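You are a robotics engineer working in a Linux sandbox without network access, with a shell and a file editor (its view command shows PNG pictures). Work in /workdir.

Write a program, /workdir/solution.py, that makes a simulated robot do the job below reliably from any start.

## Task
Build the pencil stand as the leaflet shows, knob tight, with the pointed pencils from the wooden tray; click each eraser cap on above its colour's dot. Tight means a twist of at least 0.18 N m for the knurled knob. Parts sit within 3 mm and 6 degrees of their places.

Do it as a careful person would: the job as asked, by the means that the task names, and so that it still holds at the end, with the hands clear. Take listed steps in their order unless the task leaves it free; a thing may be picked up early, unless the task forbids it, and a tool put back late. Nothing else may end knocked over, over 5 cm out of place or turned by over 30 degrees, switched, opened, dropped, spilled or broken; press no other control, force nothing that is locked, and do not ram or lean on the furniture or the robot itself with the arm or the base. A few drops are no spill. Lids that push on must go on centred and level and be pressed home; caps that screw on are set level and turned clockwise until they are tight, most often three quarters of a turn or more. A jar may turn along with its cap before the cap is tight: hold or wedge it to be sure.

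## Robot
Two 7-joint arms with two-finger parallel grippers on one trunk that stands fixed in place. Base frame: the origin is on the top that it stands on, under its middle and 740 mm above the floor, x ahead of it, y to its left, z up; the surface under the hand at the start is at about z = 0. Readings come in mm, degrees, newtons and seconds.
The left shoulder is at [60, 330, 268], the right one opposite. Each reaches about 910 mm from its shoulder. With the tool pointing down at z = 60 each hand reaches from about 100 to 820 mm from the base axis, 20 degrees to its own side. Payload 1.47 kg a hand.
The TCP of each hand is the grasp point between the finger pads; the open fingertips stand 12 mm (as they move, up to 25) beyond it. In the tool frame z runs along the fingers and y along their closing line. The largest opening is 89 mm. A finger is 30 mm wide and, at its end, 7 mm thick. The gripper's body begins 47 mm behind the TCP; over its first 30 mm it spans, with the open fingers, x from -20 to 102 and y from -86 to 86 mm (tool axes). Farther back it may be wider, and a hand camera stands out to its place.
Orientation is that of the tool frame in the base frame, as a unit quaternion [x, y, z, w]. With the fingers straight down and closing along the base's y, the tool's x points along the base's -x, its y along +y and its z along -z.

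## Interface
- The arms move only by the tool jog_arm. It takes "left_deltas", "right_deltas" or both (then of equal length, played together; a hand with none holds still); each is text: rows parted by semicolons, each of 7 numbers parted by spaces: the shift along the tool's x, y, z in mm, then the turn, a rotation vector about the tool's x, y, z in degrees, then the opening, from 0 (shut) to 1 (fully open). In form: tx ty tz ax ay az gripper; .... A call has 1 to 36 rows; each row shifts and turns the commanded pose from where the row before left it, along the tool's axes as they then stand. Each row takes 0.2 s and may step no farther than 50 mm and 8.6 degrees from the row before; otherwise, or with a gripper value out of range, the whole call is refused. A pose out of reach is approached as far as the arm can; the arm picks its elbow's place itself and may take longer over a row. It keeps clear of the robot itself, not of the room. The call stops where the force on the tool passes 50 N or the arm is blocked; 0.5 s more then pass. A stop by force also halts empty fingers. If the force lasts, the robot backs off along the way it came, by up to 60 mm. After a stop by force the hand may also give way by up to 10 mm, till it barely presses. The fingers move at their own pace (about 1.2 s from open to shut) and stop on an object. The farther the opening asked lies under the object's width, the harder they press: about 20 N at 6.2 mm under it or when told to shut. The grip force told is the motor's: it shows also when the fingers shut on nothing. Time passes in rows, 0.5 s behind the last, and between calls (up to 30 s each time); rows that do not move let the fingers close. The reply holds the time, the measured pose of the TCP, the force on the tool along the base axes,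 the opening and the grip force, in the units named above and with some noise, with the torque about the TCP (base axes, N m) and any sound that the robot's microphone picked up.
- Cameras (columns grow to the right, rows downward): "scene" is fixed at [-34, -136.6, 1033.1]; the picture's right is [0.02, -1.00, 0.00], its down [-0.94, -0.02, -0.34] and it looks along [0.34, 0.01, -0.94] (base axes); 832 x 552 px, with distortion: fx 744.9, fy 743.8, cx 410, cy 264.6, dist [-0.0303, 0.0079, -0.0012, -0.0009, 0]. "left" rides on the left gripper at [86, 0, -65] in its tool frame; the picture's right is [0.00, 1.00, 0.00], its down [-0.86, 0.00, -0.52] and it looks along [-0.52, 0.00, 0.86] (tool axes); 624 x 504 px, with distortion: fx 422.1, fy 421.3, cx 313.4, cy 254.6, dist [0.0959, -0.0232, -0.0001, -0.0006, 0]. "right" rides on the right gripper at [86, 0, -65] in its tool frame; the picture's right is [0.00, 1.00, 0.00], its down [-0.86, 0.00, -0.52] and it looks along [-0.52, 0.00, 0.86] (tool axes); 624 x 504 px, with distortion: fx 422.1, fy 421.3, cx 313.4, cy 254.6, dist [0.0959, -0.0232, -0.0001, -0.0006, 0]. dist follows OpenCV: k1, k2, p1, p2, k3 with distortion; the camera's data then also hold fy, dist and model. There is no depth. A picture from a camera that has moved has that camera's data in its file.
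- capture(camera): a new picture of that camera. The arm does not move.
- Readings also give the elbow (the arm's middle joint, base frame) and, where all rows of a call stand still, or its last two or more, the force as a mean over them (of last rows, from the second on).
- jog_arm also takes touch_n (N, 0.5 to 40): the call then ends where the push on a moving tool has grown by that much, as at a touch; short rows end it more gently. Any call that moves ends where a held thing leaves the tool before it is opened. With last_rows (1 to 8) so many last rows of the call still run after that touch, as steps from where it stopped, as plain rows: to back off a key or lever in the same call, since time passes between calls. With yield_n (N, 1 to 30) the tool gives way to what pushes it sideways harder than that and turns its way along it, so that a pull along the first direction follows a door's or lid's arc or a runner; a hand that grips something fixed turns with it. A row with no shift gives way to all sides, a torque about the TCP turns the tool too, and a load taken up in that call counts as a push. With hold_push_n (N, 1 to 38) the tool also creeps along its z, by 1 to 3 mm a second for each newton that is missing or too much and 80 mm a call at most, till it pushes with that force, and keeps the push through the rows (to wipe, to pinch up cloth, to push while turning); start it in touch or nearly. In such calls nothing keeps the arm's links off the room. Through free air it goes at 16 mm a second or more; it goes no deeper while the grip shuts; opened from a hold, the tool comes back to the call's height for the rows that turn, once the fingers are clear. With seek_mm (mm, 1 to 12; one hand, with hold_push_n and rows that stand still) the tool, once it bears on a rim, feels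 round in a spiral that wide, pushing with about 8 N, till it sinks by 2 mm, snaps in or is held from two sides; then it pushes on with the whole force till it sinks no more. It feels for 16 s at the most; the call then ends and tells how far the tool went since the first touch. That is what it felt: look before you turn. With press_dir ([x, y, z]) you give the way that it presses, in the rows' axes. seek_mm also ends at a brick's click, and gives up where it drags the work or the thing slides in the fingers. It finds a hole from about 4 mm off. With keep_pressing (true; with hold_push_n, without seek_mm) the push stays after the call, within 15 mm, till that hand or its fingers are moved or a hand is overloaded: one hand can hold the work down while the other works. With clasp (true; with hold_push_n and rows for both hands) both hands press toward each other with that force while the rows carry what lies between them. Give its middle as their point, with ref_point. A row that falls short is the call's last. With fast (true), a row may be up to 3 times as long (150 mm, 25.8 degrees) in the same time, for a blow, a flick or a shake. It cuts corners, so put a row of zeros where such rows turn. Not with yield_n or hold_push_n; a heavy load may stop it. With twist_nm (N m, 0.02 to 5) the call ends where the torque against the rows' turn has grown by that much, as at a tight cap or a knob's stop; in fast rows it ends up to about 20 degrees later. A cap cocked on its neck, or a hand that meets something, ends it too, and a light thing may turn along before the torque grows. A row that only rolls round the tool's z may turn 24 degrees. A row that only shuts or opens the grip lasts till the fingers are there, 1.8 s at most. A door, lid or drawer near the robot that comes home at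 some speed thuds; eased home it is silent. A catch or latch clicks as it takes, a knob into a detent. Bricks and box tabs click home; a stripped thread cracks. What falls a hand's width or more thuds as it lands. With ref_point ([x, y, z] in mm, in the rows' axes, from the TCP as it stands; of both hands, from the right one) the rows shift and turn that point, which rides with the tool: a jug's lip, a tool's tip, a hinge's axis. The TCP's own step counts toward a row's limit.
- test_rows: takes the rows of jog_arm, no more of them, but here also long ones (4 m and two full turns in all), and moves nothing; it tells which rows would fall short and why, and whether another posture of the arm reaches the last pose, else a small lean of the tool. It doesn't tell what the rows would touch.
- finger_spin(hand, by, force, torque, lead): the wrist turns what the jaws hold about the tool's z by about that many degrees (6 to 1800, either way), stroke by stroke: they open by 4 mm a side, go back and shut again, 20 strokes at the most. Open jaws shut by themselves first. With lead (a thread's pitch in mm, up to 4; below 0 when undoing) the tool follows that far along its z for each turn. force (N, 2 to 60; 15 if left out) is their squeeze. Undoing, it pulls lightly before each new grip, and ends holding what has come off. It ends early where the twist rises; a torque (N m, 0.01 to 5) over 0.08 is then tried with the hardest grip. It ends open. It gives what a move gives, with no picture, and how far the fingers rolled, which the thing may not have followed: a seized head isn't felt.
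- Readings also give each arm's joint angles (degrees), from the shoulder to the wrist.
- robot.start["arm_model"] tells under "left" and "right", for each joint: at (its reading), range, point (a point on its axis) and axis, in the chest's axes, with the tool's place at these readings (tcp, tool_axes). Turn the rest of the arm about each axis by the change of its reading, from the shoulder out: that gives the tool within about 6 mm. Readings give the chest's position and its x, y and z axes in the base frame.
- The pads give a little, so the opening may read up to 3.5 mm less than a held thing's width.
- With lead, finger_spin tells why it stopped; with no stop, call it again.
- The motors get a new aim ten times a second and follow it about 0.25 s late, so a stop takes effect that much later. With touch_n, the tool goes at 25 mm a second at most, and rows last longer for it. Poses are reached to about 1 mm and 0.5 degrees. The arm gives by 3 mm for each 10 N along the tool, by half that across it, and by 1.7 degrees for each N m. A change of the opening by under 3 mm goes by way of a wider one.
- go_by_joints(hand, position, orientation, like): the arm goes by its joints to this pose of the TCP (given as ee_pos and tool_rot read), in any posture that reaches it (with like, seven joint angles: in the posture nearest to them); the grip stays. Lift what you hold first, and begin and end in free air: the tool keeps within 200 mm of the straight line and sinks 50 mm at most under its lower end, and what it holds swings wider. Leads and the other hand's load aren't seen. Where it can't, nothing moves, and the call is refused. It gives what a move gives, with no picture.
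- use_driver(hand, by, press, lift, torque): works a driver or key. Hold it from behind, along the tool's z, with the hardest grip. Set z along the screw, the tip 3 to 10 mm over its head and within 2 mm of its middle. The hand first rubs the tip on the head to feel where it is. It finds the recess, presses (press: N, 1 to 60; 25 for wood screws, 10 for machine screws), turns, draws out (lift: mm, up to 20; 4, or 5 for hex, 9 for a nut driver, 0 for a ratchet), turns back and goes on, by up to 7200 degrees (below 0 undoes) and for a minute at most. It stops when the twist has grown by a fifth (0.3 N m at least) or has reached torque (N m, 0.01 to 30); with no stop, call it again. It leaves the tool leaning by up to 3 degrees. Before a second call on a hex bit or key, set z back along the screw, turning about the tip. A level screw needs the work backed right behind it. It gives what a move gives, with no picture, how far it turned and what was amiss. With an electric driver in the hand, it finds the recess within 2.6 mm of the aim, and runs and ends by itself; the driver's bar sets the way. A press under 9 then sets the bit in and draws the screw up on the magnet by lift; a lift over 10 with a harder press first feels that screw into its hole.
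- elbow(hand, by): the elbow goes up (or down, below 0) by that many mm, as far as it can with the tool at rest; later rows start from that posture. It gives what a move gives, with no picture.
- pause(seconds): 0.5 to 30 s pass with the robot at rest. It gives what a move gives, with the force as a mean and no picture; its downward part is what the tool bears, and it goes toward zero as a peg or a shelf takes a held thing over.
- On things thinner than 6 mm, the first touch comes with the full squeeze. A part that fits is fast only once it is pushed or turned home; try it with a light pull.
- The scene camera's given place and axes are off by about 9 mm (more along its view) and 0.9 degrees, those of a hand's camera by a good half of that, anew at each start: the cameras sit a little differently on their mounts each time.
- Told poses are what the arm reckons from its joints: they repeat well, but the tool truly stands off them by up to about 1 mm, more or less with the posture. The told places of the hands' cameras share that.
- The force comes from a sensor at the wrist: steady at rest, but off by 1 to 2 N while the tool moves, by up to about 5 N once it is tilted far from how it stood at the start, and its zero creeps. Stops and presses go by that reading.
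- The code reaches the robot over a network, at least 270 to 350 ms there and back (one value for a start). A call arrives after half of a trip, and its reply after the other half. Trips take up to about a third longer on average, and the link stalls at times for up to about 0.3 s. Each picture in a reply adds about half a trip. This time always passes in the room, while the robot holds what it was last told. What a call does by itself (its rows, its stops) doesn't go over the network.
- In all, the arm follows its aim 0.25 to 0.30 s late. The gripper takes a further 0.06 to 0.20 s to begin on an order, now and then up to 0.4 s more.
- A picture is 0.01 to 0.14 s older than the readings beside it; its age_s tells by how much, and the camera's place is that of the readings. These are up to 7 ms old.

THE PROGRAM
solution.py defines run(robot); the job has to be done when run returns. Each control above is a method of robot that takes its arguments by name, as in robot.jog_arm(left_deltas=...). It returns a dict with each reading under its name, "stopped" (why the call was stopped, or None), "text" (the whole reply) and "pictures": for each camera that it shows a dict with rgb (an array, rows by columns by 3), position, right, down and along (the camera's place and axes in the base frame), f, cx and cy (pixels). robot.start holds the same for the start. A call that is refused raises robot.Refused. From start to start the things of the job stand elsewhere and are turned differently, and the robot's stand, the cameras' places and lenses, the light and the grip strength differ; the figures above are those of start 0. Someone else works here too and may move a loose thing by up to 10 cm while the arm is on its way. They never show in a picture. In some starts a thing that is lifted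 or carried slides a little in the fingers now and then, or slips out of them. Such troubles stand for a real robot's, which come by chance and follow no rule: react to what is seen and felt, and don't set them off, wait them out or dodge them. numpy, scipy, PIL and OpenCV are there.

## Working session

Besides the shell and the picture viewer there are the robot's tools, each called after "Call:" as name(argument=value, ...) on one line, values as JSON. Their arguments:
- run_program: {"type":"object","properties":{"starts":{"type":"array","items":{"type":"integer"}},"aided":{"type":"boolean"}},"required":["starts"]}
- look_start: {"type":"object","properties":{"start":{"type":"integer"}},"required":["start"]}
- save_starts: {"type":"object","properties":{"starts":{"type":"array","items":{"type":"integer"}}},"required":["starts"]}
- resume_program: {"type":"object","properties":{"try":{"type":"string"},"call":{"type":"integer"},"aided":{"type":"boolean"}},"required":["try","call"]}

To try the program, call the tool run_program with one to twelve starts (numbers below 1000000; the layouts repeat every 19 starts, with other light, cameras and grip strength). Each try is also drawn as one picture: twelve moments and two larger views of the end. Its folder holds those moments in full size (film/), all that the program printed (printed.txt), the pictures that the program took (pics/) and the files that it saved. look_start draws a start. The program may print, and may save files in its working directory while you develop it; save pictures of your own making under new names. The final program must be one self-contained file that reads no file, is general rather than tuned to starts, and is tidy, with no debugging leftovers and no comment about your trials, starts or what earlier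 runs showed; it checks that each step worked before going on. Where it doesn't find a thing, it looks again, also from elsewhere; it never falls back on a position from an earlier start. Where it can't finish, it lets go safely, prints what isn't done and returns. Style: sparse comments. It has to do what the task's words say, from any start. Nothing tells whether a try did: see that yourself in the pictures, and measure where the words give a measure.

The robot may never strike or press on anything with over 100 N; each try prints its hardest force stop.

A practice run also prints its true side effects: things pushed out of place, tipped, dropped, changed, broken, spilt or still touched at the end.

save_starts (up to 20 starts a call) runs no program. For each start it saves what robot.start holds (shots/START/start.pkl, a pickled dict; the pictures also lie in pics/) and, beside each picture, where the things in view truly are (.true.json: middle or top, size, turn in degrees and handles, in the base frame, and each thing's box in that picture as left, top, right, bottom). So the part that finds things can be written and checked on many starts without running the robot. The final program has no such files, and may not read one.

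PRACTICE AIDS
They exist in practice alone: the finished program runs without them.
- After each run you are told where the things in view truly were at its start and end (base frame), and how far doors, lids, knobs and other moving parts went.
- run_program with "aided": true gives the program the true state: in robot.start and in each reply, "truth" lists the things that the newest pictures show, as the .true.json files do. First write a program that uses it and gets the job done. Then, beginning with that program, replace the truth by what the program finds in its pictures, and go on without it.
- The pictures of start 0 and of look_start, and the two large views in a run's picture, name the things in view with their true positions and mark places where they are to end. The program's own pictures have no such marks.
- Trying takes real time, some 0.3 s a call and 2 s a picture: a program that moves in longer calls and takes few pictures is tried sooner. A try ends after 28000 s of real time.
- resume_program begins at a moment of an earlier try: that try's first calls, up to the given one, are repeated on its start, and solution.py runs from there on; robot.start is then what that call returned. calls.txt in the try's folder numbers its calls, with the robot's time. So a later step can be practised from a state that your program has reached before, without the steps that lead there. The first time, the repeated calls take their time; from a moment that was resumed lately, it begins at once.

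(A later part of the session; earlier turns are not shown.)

```bash
cd /workdir && ls -la . src dev tmp runs && cat build.sh && cat src/a_head.py
```

```text
.:
total 84
drwxr-xr-x 10 agent agent  4096 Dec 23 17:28 .
drwxr-xr-x 22 root  root   4096 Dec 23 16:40 ..
drwxr-xr-x  2 agent agent  4096 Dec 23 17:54 __pycache__
-rwxr-xr-x  1 agent agent    98 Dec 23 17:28 build.sh
drwxr-xr-x  2 agent agent  4096 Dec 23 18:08 dev
drwxr-xr-x  2 agent agent  4096 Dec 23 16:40 pics
drwxr-xr-x 15 agent agent  4096 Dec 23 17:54 runs
drwxr-xr-x 21 agent agent  4096 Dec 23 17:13 shots
-rw-r--r--  1 agent agent 39680 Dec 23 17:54 solution.py
drwxr-xr-x  2 agent agent  4096 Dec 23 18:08 src
drwxr-xr-x  3 agent agent  4096 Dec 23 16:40 start0
drwxr-xr-x  2 agent agent  4096 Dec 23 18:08 tmp

dev:
total 28
drwxr-xr-x  2 agent agent 4096 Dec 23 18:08 .
drwxr-xr-x 10 agent agent 4096 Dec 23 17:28 ..
-rw-r--r--  1 agent agent 2127 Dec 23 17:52 collect.py
-rw-r--r--  1 agent agent 1884 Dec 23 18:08 common.py
-rw-r--r--  1 agent agent 1191 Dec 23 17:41 geom.py
-rw-r--r--  1 agent agent 2353 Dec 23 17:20 lib0.py
-rw-r--r--  1 agent agent 3312 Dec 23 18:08 rec.py

runs:
total 60
drwxr-xr-x 15 agent agent 4096 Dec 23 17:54 .
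drwxr-xr-x 10 agent agent 4096 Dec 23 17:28 ..
drwxr-xr-x  4 agent agent 4096 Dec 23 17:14 002_start0
drwxr-xr-x  4 agent agent 4096 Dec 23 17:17 003_start0
drwxr-xr-x  4 agent agent 4096 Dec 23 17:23 004_start0
drwxr-xr-x  4 agent agent 4096 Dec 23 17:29 005_start3
drwxr-xr-x  4 agent agent 4096 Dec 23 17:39 006_start0
drwxr-xr-x  4 agent agent 4096 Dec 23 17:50 007_start1
drwxr-xr-x  4 agent agent 4096 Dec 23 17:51 007_start10
drwxr-xr-x  4 agent agent 4096 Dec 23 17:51 007_start12
drwxr-xr-x  4 agent agent 4096 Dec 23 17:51 007_start18
drwxr-xr-x  4 agent agent 4096 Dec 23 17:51 007_start2
drwxr-xr-x  4 agent agent 4096 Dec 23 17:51 007_start7
drwxr-xr-x  4 agent agent 4096 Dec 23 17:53 008_start1
drwxr-xr-x  3 agent agent 4096 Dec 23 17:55 009_start1

src:
total 72
drwxr-xr-x  2 agent agent  4096 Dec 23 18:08 .
drwxr-xr-x 10 agent agent  4096 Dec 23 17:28 ..
-rw-r--r--  1 agent agent  2652 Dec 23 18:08 a_head.py
-rw-r--r--  1 agent agent  6975 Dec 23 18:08 b_arm.py
-rw-r--r--  1 agent agent  7639 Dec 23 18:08 c_hand.py
-rw-r--r--  1 agent agent 14721 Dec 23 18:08 d_view.py
-rw-r--r--  1 agent agent 10986 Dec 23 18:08 e_parts.py
-rw-r--r--  1 agent agent 14656 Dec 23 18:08 g_cell.py

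tmp:
total 8448
drwxr-xr-x  2 agent agent    4096 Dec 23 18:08 .
drwxr-xr-x 10 agent agent    4096 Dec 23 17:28 ..
-rw-r--r--  1 agent agent 2762415 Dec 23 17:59 a.png
-rw-r--r--  1 agent agent 1517055 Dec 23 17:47 b.png
-rw-r--r--  1 agent agent 4243001 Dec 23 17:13 c.png
-rw-r--r--  1 agent agent    1140 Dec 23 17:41 cal.py
-rw-r--r--  1 agent agent    1866 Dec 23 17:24 cal2.py
-rw-r--r--  1 agent agent     216 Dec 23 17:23 cal_r.npy
-rw-r--r--  1 agent agent     224 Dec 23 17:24 cal_r2.npy
-rw-r--r--  1 agent agent     750 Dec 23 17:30 col.py
-rw-r--r--  1 agent agent     553 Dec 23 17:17 crop.py
-rw-r--r--  1 agent agent    1370 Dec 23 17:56 cs.py
-rw-r--r--  1 agent agent    1560 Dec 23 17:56 cs2.py
-rw-r--r--  1 agent agent     513 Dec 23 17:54 e1.py
-rw-r--r--  1 agent agent    1449 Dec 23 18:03 f1.py
-rw-r--r--  1 agent agent     736 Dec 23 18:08 f2.py
-rw-r--r--  1 agent agent    1761 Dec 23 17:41 g1.py
-rw-r--r--  1 agent agent    1986 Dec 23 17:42 g2.py
-rw-r--r--  1 agent agent    1024 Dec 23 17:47 g3.py
-rw-r--r--  1 agent agent    1777 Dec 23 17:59 g4.py
-rw-r--r--  1 agent agent     927 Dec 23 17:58 g5.py
-rw-r--r--  1 agent agent    1212 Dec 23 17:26 k2.py
-rw-r--r--  1 agent agent     923 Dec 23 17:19 kin.py
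-rw-r--r--  1 agent agent     679 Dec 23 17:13 mont.py
-rw-r--r--  1 agent agent       8 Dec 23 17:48 opt.py
-rw-r--r--  1 agent agent   11568 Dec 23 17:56 poses.pkl
-rw-r--r--  1 agent agent     723 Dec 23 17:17 show.py
-rw-r--r--  1 agent agent     973 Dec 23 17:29 sv.py
-rw-r--r--  1 agent agent     200 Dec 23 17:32 t1.py
-rw-r--r--  1 agent agent    1868 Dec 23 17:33 t2.py
-rw-r--r--  1 agent agent     809 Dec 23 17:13 tab.py
#!/bin/bash
cd /workdir; cat src/[a-z]_*.py "$@" > solution.py; python3 -m py_compile solution.py
"""Builds the pencil stand. Lengths are in mm and angles in degrees, in the base frame."""
from contextlib import suppress

import cv2
import numpy as np
from scipy.optimize import least_squares
from scipy.spatial.transform import Rotation

UP = np.array([0.0, 0.0, 1.0])
FULL_GAP = 88.8
CAMERA_PLACE, CAMERA_PITCH = np.array([86.0, 0.0, -65.0]), 31.2
CAMERA_AXES = Rotation.from_euler("zy", [90, -CAMERA_PITCH], degrees=True).as_matrix()


class Trouble(Exception):
    """A step can't go on as planned."""


def vec(*values):
    return np.array(values, float)


def unit(v):
    return v / (np.linalg.norm(v, axis=-1, keepdims=True) + 1e-12)


def wrap(angle, period=360.0):
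    return (angle + period / 2) % period - period / 2


def towards(angle):
    a = np.radians(angle)
    return np.stack([np.cos(a), np.sin(a), 0 * a], -1)


def bearing(v):
    return np.degrees(np.arctan2(v[..., 1], v[..., 0]))


def at_height(p, z):
    return vec(p[0], p[1], z)


def turned(rotvec):
    return Rotation.from_rotvec(rotvec, degrees=True).as_matrix()


def rotvec_of(matrix):
    return Rotation.from_matrix(matrix).as_rotvec(degrees=True)


def tool_axes(heading, lean=0.0):
    """The camera stands towards the heading; the fingers lean that way from straight down."""
    heading, lean = np.broadcast_arrays(np.asarray(heading, float), np.radians(lean))
    ahead, sin, cos = towards(heading), np.sin(lean)[..., None], np.cos(lean)[..., None]
    x, z = ahead * cos + UP * sin, ahead * sin - UP * cos
    return np.stack([x, np.cross(z, x), z], -1)


class Pose:
    """A place with its axes as columns, or an array of such."""

    def __init__(self, p, axes=np.eye(3)):
        self.p, self.axes = np.array(p, float), axes

    @classmethod
    def upright(cls, p, yaw=0.0):
        return cls(p, turned(np.multiply.outer(yaw, UP)))

    @property
    def yaw(self):
        return bearing(self.axes[..., 0])

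    @property
    def tilt(self):
        return np.degrees(np.arccos(np.clip(self.axes[..., 2, 2], -1, 1)))

    def __call__(self, points):
        return self.p + points @ self.axes.T

    def __mul__(self, inner):
        return Pose(self.p + (self.axes @ inner.p[..., None])[..., 0], self.axes @ inner.axes)

    def __getitem__(self, k):
        return Pose(np.broadcast_to(self.p, self.axes.shape[:-1])[k], self.axes[k])

    def inverse(self):
        back = np.swapaxes(self.axes, -1, -2)
        return Pose(-(back @ self.p[..., None])[..., 0], back)

    def raised(self, by):
        return Pose(self.p + by * UP, self.axes)

    def nudged(self, delta):
        return Pose(self.p + delta[:3], turned(delta[3:]) @ self.axes)
```

```bash
cd /workdir && cat src/b_arm.py src/c_hand.py
```

```text
# ---------------------------------------------------------------- kinematics

class Chain:
    """Forward and inverse kinematics of one arm, on batches of postures."""

    def __init__(self, start, side):
        model = start["arm_model"][side]
        chest, axes = np.array(start["chest position"]), np.array(start["chest axes"])
        self.zero = np.array(model["at"], float)
        self.low, self.high = np.array(model["range"], float).T
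        self.points = chest + np.array(model["point"]) @ axes
        self.axes = unit(np.array(model["axis"]) @ axes)
        self.tcp = chest + np.array(model["tcp"]) @ axes
        self.tool = Rotation.from_matrix((np.array(model["tool_axes"]) @ axes).T).as_matrix()
        self.shoulder = self.points[0]
        self.sense = np.sign(self.axes[0, 2])
        self.skew = np.cross(np.eye(3), self.axes[:, None])

    def forward(self, q):
        """Joint points, joint axes, the TCP and the tool's axes."""
        delta = np.radians(np.atleast_2d(q) - self.zero)[..., None, None]
        rot, shift = np.tile(np.eye(3), (len(delta), 1, 1)), np.zeros((len(delta), 3))
        points, axes = [], []
        for i, k in enumerate(self.skew):
            points.append(rot @ self.points[i] + shift)
            axes.append(rot @ self.axes[i])
            rot = rot @ (np.eye(3) + np.sin(delta[:, i]) * k + (1 - np.cos(delta[:, i])) * (k @ k))
            shift = points[-1] - rot @ self.points[i]
        return np.stack(points, 1), np.stack(axes, 1), rot @ self.tcp + shift, rot @ self.tool

    def seed(self, p, axes):
        wrist = p - 247 * axes[..., 2] - self.shoulder
        azimuth = bearing(wrist)
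        heading = bearing(axes[..., 1]) + 90
        q = np.tile(vec(0, -10, 0, 115, 0, 70, 0), (len(p), 1))
        q[:, 0] = self.sense * azimuth
        q[:, 6] = self.sense * wrap(azimuth - heading)
        return q

    def pose(self, q):
        return Pose(*self.forward(q)[2:])

    def solve(self, poses, seed=None):
        """Elbow-up postures for the poses, and which of them reach."""
        p, axes = poses.p.reshape(-1, 3), poses.axes.reshape(-1, 3, 3)
        count = max(len(p), len(axes))
        p, axes = np.broadcast_to(p, (count, 3)), np.broadcast_to(axes, (count, 3, 3))
        q = self.seed(p, axes) if seed is None else np.array(np.broadcast_to(seed, (count, 7)))
        free = [0, 1, 3, 4, 5, 6]
        for _ in range(30):
            points, joint_axes, tcp, tool = self.forward(q)
            error = np.hstack([(p - tcp) / 300, np.radians(rotvec_of(axes @ tool.transpose(0, 2, 1)))])
            jac = np.concatenate([np.cross(joint_axes, tcp[:, None] - points) / 300, joint_axes], 2)[:, free]
            step = np.linalg.solve(jac @ jac.transpose(0, 2, 1) + 2e-3 * np.eye(6), jac @ error[..., None])[..., 0]
            step = np.degrees(step)
            q[:, free] += step / np.maximum(1, np.abs(step).max(1, keepdims=True) / 20)
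            if seed is None:
                q[:, 6] = wrap(q[:, 6])
            if np.abs(step).max() < 0.02:
                break
        return q, np.abs(error).max(1) < 0.004

    def ease(self, q):
        """How far a posture is from joint limits and singular ones; below 0 it won't do."""
        limits = np.minimum(q - self.low, self.high - q) - vec(8, 8, 8, 3, 8, 8, 6)
        return np.minimum.reduce([limits.min(1), q[:, 3] - 36, q[:, 5] - 10])

    def bodies(self, q, gap, load=None):
        """Spheres round the links and round the hand with its load, as x, y, z, radius."""
        points, axes, tcp, tool = self.forward(q)
        shoulder, elbow, wrist = points[:, 1], points[:, 3], points[:, 5]
        top = tcp - 247 * tool[..., 2]
        links = [shoulder + (elbow - shoulder) * t for t in (0.0, 0.35, 0.7, 1.0)]
        links += [elbow + (wrist - elbow) * t for t in (0.2, 0.4, 0.6, 0.8, 1.0)]
        links += [top, top + 45 * tool[..., 2]]
        radii = vec(70, 68, 66, 66, 62, 70, 76, 76, 72, 52, 48)
        links = np.dstack([np.stack(links, 1), np.tile(radii, (len(tcp), 1))])
        local = hand_spheres(gap) if load is None else np.vstack([hand_spheres(gap), load])
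        centres = tcp[:, None] + local[:, :3] @ tool.transpose(0, 2, 1)
        return links, np.dstack([centres, np.tile(local[:, 3], (len(tcp), 1))])


def fingertip(gap):
    """How far the fingertips stand beyond the TCP."""
    return np.interp(gap, [0, 18, 31, 44, 67, 89], [24.3, 24.8, 24.3, 23, 19, 12])


def hand_spheres(gap):
    end, half = fingertip(gap), gap / 2
    spheres = [(0, 0, -160, 46), (86, 0, -68, 24), (66, 0, -90, 13), (48, 0, -104, 13)]
    for side in (-1, 1):
        spheres += [(3, side * 17, -122, 40), (4, side * 22, -90, 34)]
        spheres += [(x, side * y, -60, 14) for x in (-7, 17) for y in (12, 38)]
        spheres += [(0, side * (half + 24), end - 70, 20), (0, side * (half + 12), end - 46, 13)]
        spheres += [(x, side * (half + y), end - 1, 1) for x in (-14, 14) for y in (1, 6)]
        spheres += [(x, side * (half + 3.5), end - 3.5, 3.5) for x in (-11.5, -4, 4, 11.5)]
        spheres += [(x, side * (half + 5), end - 11, 5) for x in (-10, 0, 10)]
        spheres += [(x, side * (half + 7), end - z, 7) for x in (-8, 8) for z in (20, 32)]
    return np.array(spheres, float)


class Room:
    """What the arms keep clear of: the table, upright cylinders and boxes."""

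    def __init__(self):
        self.cylinders = {}
        self.boxes = {}

    def put(self, name, p, radius, top):
        self.cylinders[name] = vec(p[0], p[1], radius, top)

    def put_box(self, name, pose, half):
        self.boxes[name] = pose, half

    def drop(self, name):
        self.cylinders.pop(name, None)
        self.boxes.pop(name, None)

    def distance(self, spheres, skip=(), floor=None):
        """With floor, the fingers may come right down to the things that are no higher than that."""
        centres, radii = spheres[..., :3], spheres[..., 3]
        gaps = [centres[..., 2] if floor is None else np.where(radii > 8, centres[..., 2] - floor, 1e3)]
        lowest = -1 if floor is None else floor + 0.5
        for name, (x, y, radius, top) in self.cylinders.items():
            if name not in skip and top > lowest:
                side, above = np.hypot(centres[..., 0] - x, centres[..., 1] - y) - radius, centres[..., 2] - top
                gaps.append(np.hypot(np.maximum(side, 0), np.maximum(above, 0)) + np.minimum(np.maximum(side, above), 0))
        for name, (pose, half) in self.boxes.items():
            if name not in skip and pose.p[2] + np.abs(pose.axes[2]) @ half > lowest:
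                out = np.abs((centres - pose.p) @ pose.axes) - half
                gaps.append(np.linalg.norm(np.maximum(out, 0), axis=-1) + np.minimum(out.max(-1), 0))
        return (np.min(gaps, 0) - radii).min(-1)


def sphere_gap(a, b):
    apart = np.linalg.norm(a[..., :, None, :3] - b[..., None, :, :3], axis=-1)
    return (apart - a[..., :, None, 3] - b[..., None, :, 3]).min((-1, -2))


# ---------------------------------------------------------------- moving

class Hand:
    """One arm with its gripper and camera. aim is the commanded pose, now the measured one."""

    def __init__(self, robot, side, room):
        self.robot, self.side, self.room = robot, side, room
        self.chain = Chain(robot.start, side)
        self.other = self.parking = self.base = None
        self.holding = self.held = None
        self.parked = False
        self.opening = FULL_GAP
        self.mount = np.zeros(7)
        self.note(robot.start)
        self.aim = self.now

    def note(self, reply):
        self.reply = reply
        self.now = Pose(reply[self.side + "_ee_pos"], Rotation.from_quat(reply[self.side + "_tool_rot"]).as_matrix())
        self.q = np.array(reply[self.side + "_joint angles"], float)
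        self.gap = reply[self.side + "_finger_gap"]
        self.force = np.array(reply[self.side + "_wrist_force"], float)
        self.torque = np.array(reply[self.side + "_wrist_torque"], float)
        return reply

    def load(self):
        if self.holding is None:
            return None
        spheres = self.holding.spheres()
        return np.c_[self.held(spheres[:, :3]), spheres[:, 3]]

    def clearance(self, q, other_q, skip=(), gap=None, load=None, floor=None):
        """The least distance to the room, and to the robot beyond a margin."""
        links, tool = self.chain.bodies(q, self.gap if gap is None else gap, load)
        column = np.array([[*self.chain.shoulder[:2], z, 62] for z in (30, 90, 150, 210)])
        other = np.concatenate(self.other.chain.bodies(other_q, FULL_GAP), 1)
        other = other[:, other[0, :, 3] > 15]
        return np.minimum.reduce([
            self.room.distance(tool, [*skip, self.side], floor),
            self.room.distance(links[:, 2:], [self.side]) - 10,
            sphere_gap(tool, links[:, :5]) - 4,
            sphere_gap(np.concatenate([tool, links[:, 7:]], 1), column) - 4,
            sphere_gap(np.concatenate([tool, links], 1), other) - 25])

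    def postures(self, poses, **options):
        """Postures for the poses, with their ease and their clearance while the other arm is parked."""
        q, reached = self.chain.solve(poses)
        ease, clear = np.where(reached, self.chain.ease(q), -99), np.full(len(q), -99.0)
        if (ease > -5).any():
            clear[ease > -5] = self.clearance(q[ease > -5], self.other.parking, **options)
        return q, ease, clear

    def route(self, goal):
        """Postures to pass on a clear way to the goal."""
        def raised(q, by):
            pose = self.chain.pose(q)[0]
            inward = unit(at_height(self.chain.shoulder - pose.p, 0))
            for pull in (0, 40, 90, 150):
                above, reached = self.chain.solve(Pose(pose.p + by * UP + pull * inward, pose.axes), q)
                if reached[0] and self.chain.ease(above)[0] > -5:
                    return above[0]
            return q

        def worst(stops):
            path = np.vstack([np.linspace(a, b, 3 + int(np.abs(b - a).max() / 2)) for a, b in zip(stops, stops[1:])])
            tcp = self.chain.pose(path).p
            allowed = [(np.linalg.norm(tcp - tcp[i], axis=1) + np.abs(path - path[i]).max(1)) / 4 + spare[i] for i in (0, -1)]
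            return (self.clearance(path, self.other.q, load=load) - np.minimum(np.minimum(*allowed) - 3, 18)).min()

        load, best = self.load(), None
        spare = self.clearance(np.array([self.q, goal]), self.other.q, load=load)
        for rise in (0, 50, 110, 180, 260):
            first, last = raised(self.q, rise), raised(goal, rise)
            middle = (first + last) / 2
            tucked = vec(middle[0], -25, 0, 100, 0, 105, middle[6])
            ways = [[last], [first], [first, last], [first, raised(middle, rise), last], [first, tucked, last]]
            for way in ways if rise else [[]]:
                margin = worst([self.q, *way, goal])
                if margin >= 0:
                    return way
                if best is None or margin > best[0]:
                    best = margin, way
        if best[0] < -10:
            raise Trouble(f"the {self.side} arm finds no clear way")
        return best[1]

    def go(self, pose, q=None):
        """Moves by the joints, on a clear way."""
        if q is None:
            (q,), (ease,), _ = self.postures(pose)
            if ease < -4:
                raise Trouble(f"the {self.side} arm can't reach {np.round(pose.p)}")
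        self.parked = False
        stops = [self.q, *self.route(q), q]
        for a, b in zip(stops, stops[1:]):
            count = int(np.ceil(max(abs(b[0] - a[0]) / 60, np.abs(b - a)[1:6].max() / 80, 0.01)))
            for i in range(1, count + 1):
                like = a + (b - a) * i / count
                if b is q and i == count:
                    self.reach(pose, like)
                elif np.abs(like - self.q).max() > 1:
                    self.reach(self.chain.pose(like)[0], like)

    def reach(self, pose, like):
        try:
            self.note(self.robot.go_by_joints(hand=self.side, position=pose.p.tolist(), like=like.tolist(),
                                              orientation=Rotation.from_matrix(pose.axes).as_quat().tolist()))
            arrived = not self.reply["stopped"] and np.linalg.norm(self.now.p - pose.p) < 8
        except self.robot.Refused:
            way = self.chain.pose(np.linspace(self.q, like, 2 + int(np.abs(like - self.q).max() / 15)))
            arrived = all(self.slide(stop) for stop in [*way[1:-1], pose])
        self.aim = pose if arrived else self.now
        if not arrived:
            raise Trouble(f"the {self.side} arm was stopped on its way")

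    def jog(self, rows, **options):
        text = "; ".join(" ".join(f"{v:.4f}" for v in [*row, self.opening / FULL_GAP]) for row in rows)
        return self.note(self.robot.jog_arm(**{self.side + "_deltas": text}, **options))

    def slide(self, pose, step=25.0, **options):
        """Moves straight; tells whether it got there without a stop."""
        shift, turn = pose.p - self.aim.p, rotvec_of(self.aim.axes.T @ pose.axes)
        count = int(np.ceil(max(np.linalg.norm(shift) / step, np.linalg.norm(turn) / 8, 1)))
        for first in range(0, count, 36):
            rows = []
            for _ in range(min(36, count - first)):
                rows.append([*(self.aim.axes.T @ shift / count), *(turn / count)])
                self.aim = Pose(self.aim.p + shift / count, self.aim.axes @ turned(turn / count))
            if self.jog(rows, **options)["stopped"] or np.linalg.norm(self.now.p - self.aim.p) > 8:
                self.aim = self.now
                return False
        return True

    def press(self, force, rows=8, **options):
        """Pushes straight down with that force."""
        self.jog([np.zeros(6)] * rows, hold_push_n=force, press_dir=(-self.aim.axes[2]).tolist(), **options)
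        self.aim = self.now

    def set_fingers(self, opening):
        self.opening = float(np.clip(opening, 0, FULL_GAP))
        self.jog([np.zeros(6)] * 2)

    def rest(self):
        self.note(self.robot.pause(seconds=0.5))

    def look(self):
        self.rest()
        return View(self.robot.capture(camera=self.side)["pictures"][self.side], self)


def viewpoints(target, distance, heading, pitch):
    """Tool poses from which the camera looks at the target, pitched that far from straight down."""
    axes = tool_axes(heading, CAMERA_PITCH - np.asarray(pitch, float))
    return Pose(target - (axes @ CAMERA_AXES[:, 2]) * np.asarray(distance, float)[..., None] - axes @ CAMERA_PLACE, axes)
```

```bash
cd /workdir && cat src/d_view.py
```

```text
# ---------------------------------------------------------------- seeing

# The ranges of hue, saturation and brightness, the last relative to the table's.
TONES = {"red": (-9, 10, 0.62, 2, 0.3, 9), "orange": (11, 36, 0.74, 2, 0.35, 9), "green": (100, 165, 0.42, 2, 0.12, 9),
         "blue": (196, 240, 0.36, 2, 0.2, 9), "purple": (255, 305, 0.3, 2, 0.15, 9), "pink": (-42, 3, 0.24, 0.76, 0.45, 9),
         "brass": (22, 58, 0.55, 2, 0.06, 9), "yellow": (33, 54, 0.68, 2, 0.45, 9), "black": (0, 360, -1, 0.52, -1, 0.5),
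         "beech": (25, 38, 0.35, 0.72, 0.55, 9), "walnut": (11, 28, 0.22, 0.82, 0.12, 1.1),
         "white": (20, 44, 0.075, 0.25, 0.45, 9)}
MOUNT_SPREAD = vec(6, 6, 8, 1, 1, 1, 0.6)
COLOURS = ("red", "orange", "green", "blue", "purple", "pink")


class View:
    """A picture with its camera model; the hand's mount correction applies."""

    def __init__(self, picture, hand):
        self.hand, self.rgb, self.gap = hand, picture["rgb"], hand.gap
        self.told_axes = np.array([picture["right"], picture["down"], picture["along"]], float).T
        self.tool = Pose(hand.now.p, self.told_axes @ CAMERA_AXES.T)
        self.told_place = self.tool(CAMERA_PLACE)
        self.matrix = np.array([[picture["f"], 0, picture["cx"]],
                                [0, picture.get("fy", picture["f"]), picture["cy"]], [0, 0, 1]])
        self.dist = np.array(picture.get("dist", np.zeros(5)), float)
        self.size = np.array(self.rgb.shape[1::-1])
        self.layers = {}

    def camera(self):
        mount = self.hand.mount
        return self.told_place + self.told_axes @ mount[:3] + UP * mount[6], self.told_axes @ turned(mount[3:6])

    def project(self, points):
        place, axes = self.camera()
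        local = (points - place) @ axes
        x, y = np.moveaxis(np.clip(local[..., :2] / np.maximum(local[..., 2:], 1), -1.5, 1.5), -1, 0)
        k1, k2, p1, p2, k3 = self.dist
        r = x * x + y * y
        scale = 1 + r * (k1 + r * (k2 + r * k3))
        flat = [x * scale + 2 * p1 * x * y + p2 * (r + 2 * x * x), y * scale + p1 * (r + 2 * y * y) + 2 * p2 * x * y]
        return np.stack(flat, -1) * self.matrix.diagonal()[:2] + self.matrix[:2, 2]

    def on_level(self, pixels, z):
        place, axes = self.camera()
        flat = cv2.undistortPoints(np.array(pixels, float).reshape(-1, 1, 2), self.matrix, self.dist)[:, 0]
        rays = np.c_[flat, np.ones(len(flat))] @ axes.T
        return place + rays * ((z - place[2]) / np.minimum(rays[:, 2:], -1e-3))

    def scale(self, point):
        """Pixels for each mm at the point."""
        place, axes = self.camera()
        return self.matrix[0, 0] / max((point - place) @ axes[:, 2], 1)

    def shows(self, points, border=4):
        """Which points are in the picture and not behind a finger."""
        pixels = self.project(points)
        shown = ((pixels > border) & (pixels < self.size - 1 - border)).all(-1)
        eye, ends = self.tool.inverse()(self.camera()[0]), self.tool.inverse()(points)
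        end, half = fingertip(self.gap), self.gap / 2
        for side in (-1, 1):
            shown &= ~crosses_box(eye, ends, vec(0, side * (half + 3.5), end - 20), vec(16.5, 5, 21.5))
            shown &= ~crosses_box(eye, ends, vec(0, side * (half + 9), end - 45), vec(17, 8, 35))
        return shown

    def smooth(self):
        if "smooth" not in self.layers:
            self.layers["smooth"] = cv2.GaussianBlur(self.rgb.astype(np.float32), (0, 0), 0.9)
        return self.layers["smooth"]

    def hsv(self):
        """Hue, saturation and brightness, with the table as neutral grey of brightness 1."""
        if "hsv" not in self.layers:
            pixels = cv2.blur(self.smooth(), (5, 5))[::3, ::3].reshape(-1, 3)
            pixels = pixels[(pixels.min(1) > 45) & (pixels.max(1) < 215)]
            casts = np.log(pixels[:, [0, 2]] / pixels[:, 1:2])
            counts, edges, _ = np.histogram2d(*casts.T, bins=44, range=[[-0.22, 0.22]] * 2)
            peak = edges[list(np.unravel_index(cv2.GaussianBlur(counts, (0, 0), 1.2).argmax(), counts.shape))]
            grey = pixels[np.linalg.norm(casts - peak - 0.005, axis=1) < 0.035]
            table = np.median(grey, 0) if len(grey) > 300 else vec(110, 106, 100)
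            hsv = cv2.cvtColor((self.smooth() / table).astype(np.float32), cv2.COLOR_RGB2HSV)
            self.layers["hsv"] = hsv.astype(np.float16)
        return np.moveaxis(self.layers["hsv"].astype(np.float32), -1, 0)

    def mask(self, tone):
        if tone not in self.layers:
            hue, saturation, value = self.hsv()
            first, last, pale, vivid, dark, bright = TONES[tone]
            self.layers[tone] = (((hue - first) % 360 <= last - first) & (saturation > pale) & (saturation < vivid)
                                 & (value > dark) & (value < bright))
        return self.layers[tone]

    def plan(self, mask, z, step):
        """The mask as seen from straight above at height z, and the place of each of its pixels."""
        if (z, step) not in self.layers:
            corners = self.on_level(vec(0, 0, 1, 0, 1, 1, 0, 1).reshape(4, 2) * self.size, z)[:, :2]
            eye = self.camera()[0][:2]
            low, high = np.maximum(corners.min(0), eye - 480), np.minimum(corners.max(0), eye + 480)
            places = np.stack(np.meshgrid(*[np.arange(a, b + step, step) for a, b in zip(low, high)], z), -1)[:, :, 0]
            pixels = np.where(self.shows(places)[..., None], self.project(places), -9)
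            self.layers[z, step] = places.astype(np.float32), pixels.astype(np.float32)
        places, pixels = self.layers[z, step]
        return cv2.remap(mask.astype(np.float32), pixels, None, cv2.INTER_LINEAR), places

    def blobs(self, mask, z, least, most):
        """Where the patches of the mask lie at height z whose area in square mm is in the range."""
        _, _, stats, centres = cv2.connectedComponentsWithStats(mask.astype(np.uint8))
        large = np.flatnonzero(stats[1:, 4] >= 12) + 1
        if not len(large):
            return []
        return [p for p, area in zip(self.on_level(centres[large], z), stats[large, 4])
                if least < area / self.scale(p) ** 2 < most]

    def grain(self):
        """The direction of the edge at each pixel, as a complex number of twice its angle; near 0 where none is."""
        if "grain" not in self.layers:
            slope = cv2.Sobel(self.smooth(), -1, 1, 0) / 8 + 1j * cv2.Sobel(self.smooth(), -1, 0, 1) / 8
            self.layers["grain"] = ((slope ** 2).sum(2) / ((np.abs(slope) ** 2).sum(2) + 25)).astype(np.complex64)
        return self.layers["grain"]

    def at(self, layer, pixels):
        columns, rows = np.moveaxis(np.clip(np.round(pixels).astype(int), 0, self.size - 1), -1, 0)
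        return layer[rows, columns]

    def edges(self, pixels, normals, reach):
        """How far along each normal the best edge lies, and how strong it is."""
        steps = np.arange(-reach - 1, reach + 1.01, 0.25)
        grid = (pixels[:, None] + normals[:, None] * steps[:, None]).astype(np.float32)
        profile = cv2.remap(self.smooth(), grid[..., 0], grid[..., 1], cv2.INTER_LINEAR, borderMode=cv2.BORDER_REPLICATE)
        slope = np.linalg.norm(profile[:, 8:] - profile[:, :-8], axis=2)
        steps = steps[4:-4]
        peaks = np.zeros(slope.shape, bool)
        peaks[:, 1:-1] = (slope[:, 1:-1] >= slope[:, :-2]) & (slope[:, 1:-1] > slope[:, 2:])
        best = (np.minimum(slope, 45) * peaks * np.exp(-0.5 * (steps / reach) ** 2)).argmax(1)
        strength = (slope * peaks)[np.arange(len(best)), best]
        weights = np.maximum(slope - 0.75 * strength[:, None], 0) * (np.abs(steps - steps[best, None]) < 1.3)
        return (weights @ steps) / (weights.sum(1) + 1e-9), strength


def crosses_box(eye, ends, middle, half):
    way = ends - eye
    way = np.where(np.abs(way) < 1e-9, 1e-9, way)
    a, b = (middle - half - eye) / way, (middle + half - eye) / way
    enter, leave = np.minimum(a, b).max(-1), np.maximum(a, b).min(-1)
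    return (enter < leave) & (enter < 1) & (leave > 0)


def ring(radius, z, centre=(0, 0), count=32, first=0.0):
    return vec(centre[0], centre[1], z) + radius * towards(first + np.arange(count) * 360 / count)


def lathe(*profile):
    return np.vstack([ring(radius, z) for radius, z in profile])


def block(x, y, bottom, top):
    return np.array([(i * x, j * y, z) for z in (bottom, top) for i, j in ((1, 1), (-1, 1), (-1, -1), (1, -1))], float)


def inside(polygon, pixels, margin=0.0):
    edges = np.roll(polygon, -1, 0) - polygon
    normals = unit(np.c_[edges[:, 1], -edges[:, 0]])
    return (((pixels[:, None] - polygon) * normals).sum(2) < margin).all(1)


class Shape:
    """Convex solids, seen by their outline, and closed lines on faces that look upward."""

    def __init__(self, solids=(), lines=()):
        pieces = [*solids, *lines]
        self.vertices = np.vstack(pieces)
        groups = np.split(np.arange(len(self.vertices)), np.cumsum([len(piece) for piece in pieces])[:-1])
        self.solids, self.lines = groups[:len(solids)], groups[len(solids):]

    def hulls(self, pixels):
        return [group[cv2.convexHull(pixels[group].astype(np.float32), returnPoints=False)[:, 0]] for group in self.solids]

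    def marks(self, view, pose):
        """Points on the visible edges, as two vertices and a share, with their normals in the picture."""
        pixels = view.project(pose(self.vertices))
        hulls = self.hulls(pixels)
        eye = pose.inverse()(view.camera()[0])
        lines = [line for line in self.lines if eye[2] > self.vertices[line[0], 2] + 10]
        found = []
        for loop in hulls + lines:
            after = np.roll(loop, -1)
            edges = pixels[after] - pixels[loop]
            ends = np.cumsum(np.linalg.norm(edges, axis=1))
            spots = (np.arange(0, 1, 1 / np.clip(ends[-1] // 3, 12, 110)) + 0.003) % 1 * ends[-1]
            k = np.searchsorted(ends, spots)
            share = 1 - (ends[k] - spots) / (np.linalg.norm(edges[k], axis=1) + 1e-9)
            mark = np.c_[loop[k], after[k], share, unit(np.c_[edges[k, 1], -edges[k, 0]])]
            if any(loop is hull for hull in hulls):
                spots = pixels[loop[k]] + edges[k] * share[:, None]
                covered = [inside(pixels[hull], spots, 0.3) for hull in hulls if hull is not loop]
                mark = mark[~np.any(covered, 0)] if covered else mark
            found.append(mark)
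        marks = np.vstack(found) if found else np.zeros((0, 5))
        return marks[view.shows(pose(self.points(marks)))]

    def cover(self, view, pose, inset):
        """The pixels within the outline, kept that far from it; a negative inset gives those just outside."""
        pixels = view.project(pose(self.vertices))
        corner, pad = np.floor(pixels.min(0)) - 20, int(round(abs(inset) * view.scale(pose.p)))
        canvas = np.zeros((np.clip(np.ptp(pixels, axis=0), 0, 1500) + 42).astype(int)[::-1], np.uint8)
        for hull in self.hulls(pixels):
            cv2.fillConvexPoly(canvas, np.round(pixels[hull] - corner).astype(np.int32), 1)
        kernel = cv2.getStructuringElement(cv2.MORPH_ELLIPSE, (2 * pad + 1,) * 2)
        if inset < 0:
            near = cv2.dilate(canvas, kernel)
            canvas = cv2.dilate(near, kernel) - near
        else:
            canvas = cv2.erode(canvas, kernel)
        spots = np.argwhere(canvas)[:, ::-1] + corner
        return spots[((spots >= 0) & (spots < view.size)).all(1)]

    def points(self, marks):
        first, second = self.vertices[marks[:, 0].astype(int)], self.vertices[marks[:, 1].astype(int)]
        return first + (second - first) * marks[:, 2:3]


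def fit(views, shape, pose, spread, reaches=(4, 2.5, 2), frame=np.eye(3), mount=False, keep=None):
    """Moves the pose till the shape's edges lie on those of the pictures.

    The spread tells how far it may be off along and about the frame's axes, 0 for not at all. With mount, the
    camera's seat is fitted too. Gives the pose and the least share of edges that any picture confirms.
    """
    free = np.flatnonzero(spread)
    spread = np.r_[np.array(spread, float)[free], MOUNT_SPREAD if mount else ()]
    x = np.r_[np.zeros(len(free)), views[0].hand.mount if mount else ()]

    def placed(x):
        if mount:
            views[0].hand.mount = x[len(free):].copy()
        return pose.nudged((np.bincount(free, x[:len(free)], 6).reshape(2, 3) @ frame.T).ravel())

    def misses(x):
        now = placed(x)
        return [((view.project(now(points)) - pixels) * normals).sum(1) for view, points, pixels, normals, _ in seen]

    def residuals(x):
        miss = np.concatenate(misses(x))
        return np.r_[np.sign(miss) * np.sqrt(np.log1p((miss / (0.22 * reach)) ** 2)), x / spread]

    for reach in reaches:
        now, seen = placed(x), []
        for view in views:
            marks = shape.marks(view, now)
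            if keep:
                marks = marks[keep(view, now(shape.points(marks)))]
            if len(marks) >= 8:
                points, normals = shape.points(marks), marks[:, 3:]
                pixels = view.project(now(points))
                offsets, strength = view.edges(pixels, normals, reach)
                good = strength > 7
                seen.append((view, points[good], (pixels + normals * offsets[:, None])[good], normals[good], len(marks)))
        if not seen:
            return pose, 0.0
        x = least_squares(residuals, x, diff_step=None, max_nfev=25, xtol=1e-4, ftol=1e-5).x
    return placed(x), min((np.abs(miss) < 1.0).sum() / entry[-1] for miss, entry in zip(misses(x), seen))


def search(views, shape, poses, radius):
    """Tries the poses at every level shift within the radius; gives the score and the place of each, best first."""
    step = 2.0 / max(view.scale(poses[0].p) for view in views)
    grid = np.array(np.meshgrid(*[np.arange(-radius, radius + step, step)] * 2)).reshape(2, -1).T
    found = []
    for pose in poses:
        scores = []
        for view in views:
            marks = shape.marks(view, pose)
            if len(marks) >= 8:
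                points = pose(shape.points(marks))
                pixels = view.project(points)
                slopes = np.stack([view.project(points + way) - pixels for way in np.eye(3)[:2]])
                grain = view.at(view.grain(), pixels + np.tensordot(grid, slopes, 1))
                scores.append((grain @ (marks[:, 3] - 1j * marks[:, 4]) ** 2).real / len(marks))
        if scores:
            score = np.mean(scores, 0)
            found.append((score.max(), Pose(pose.p + np.r_[grid[score.argmax()], 0], pose.axes)))
    return sorted(found, key=lambda entry: -entry[0])
```

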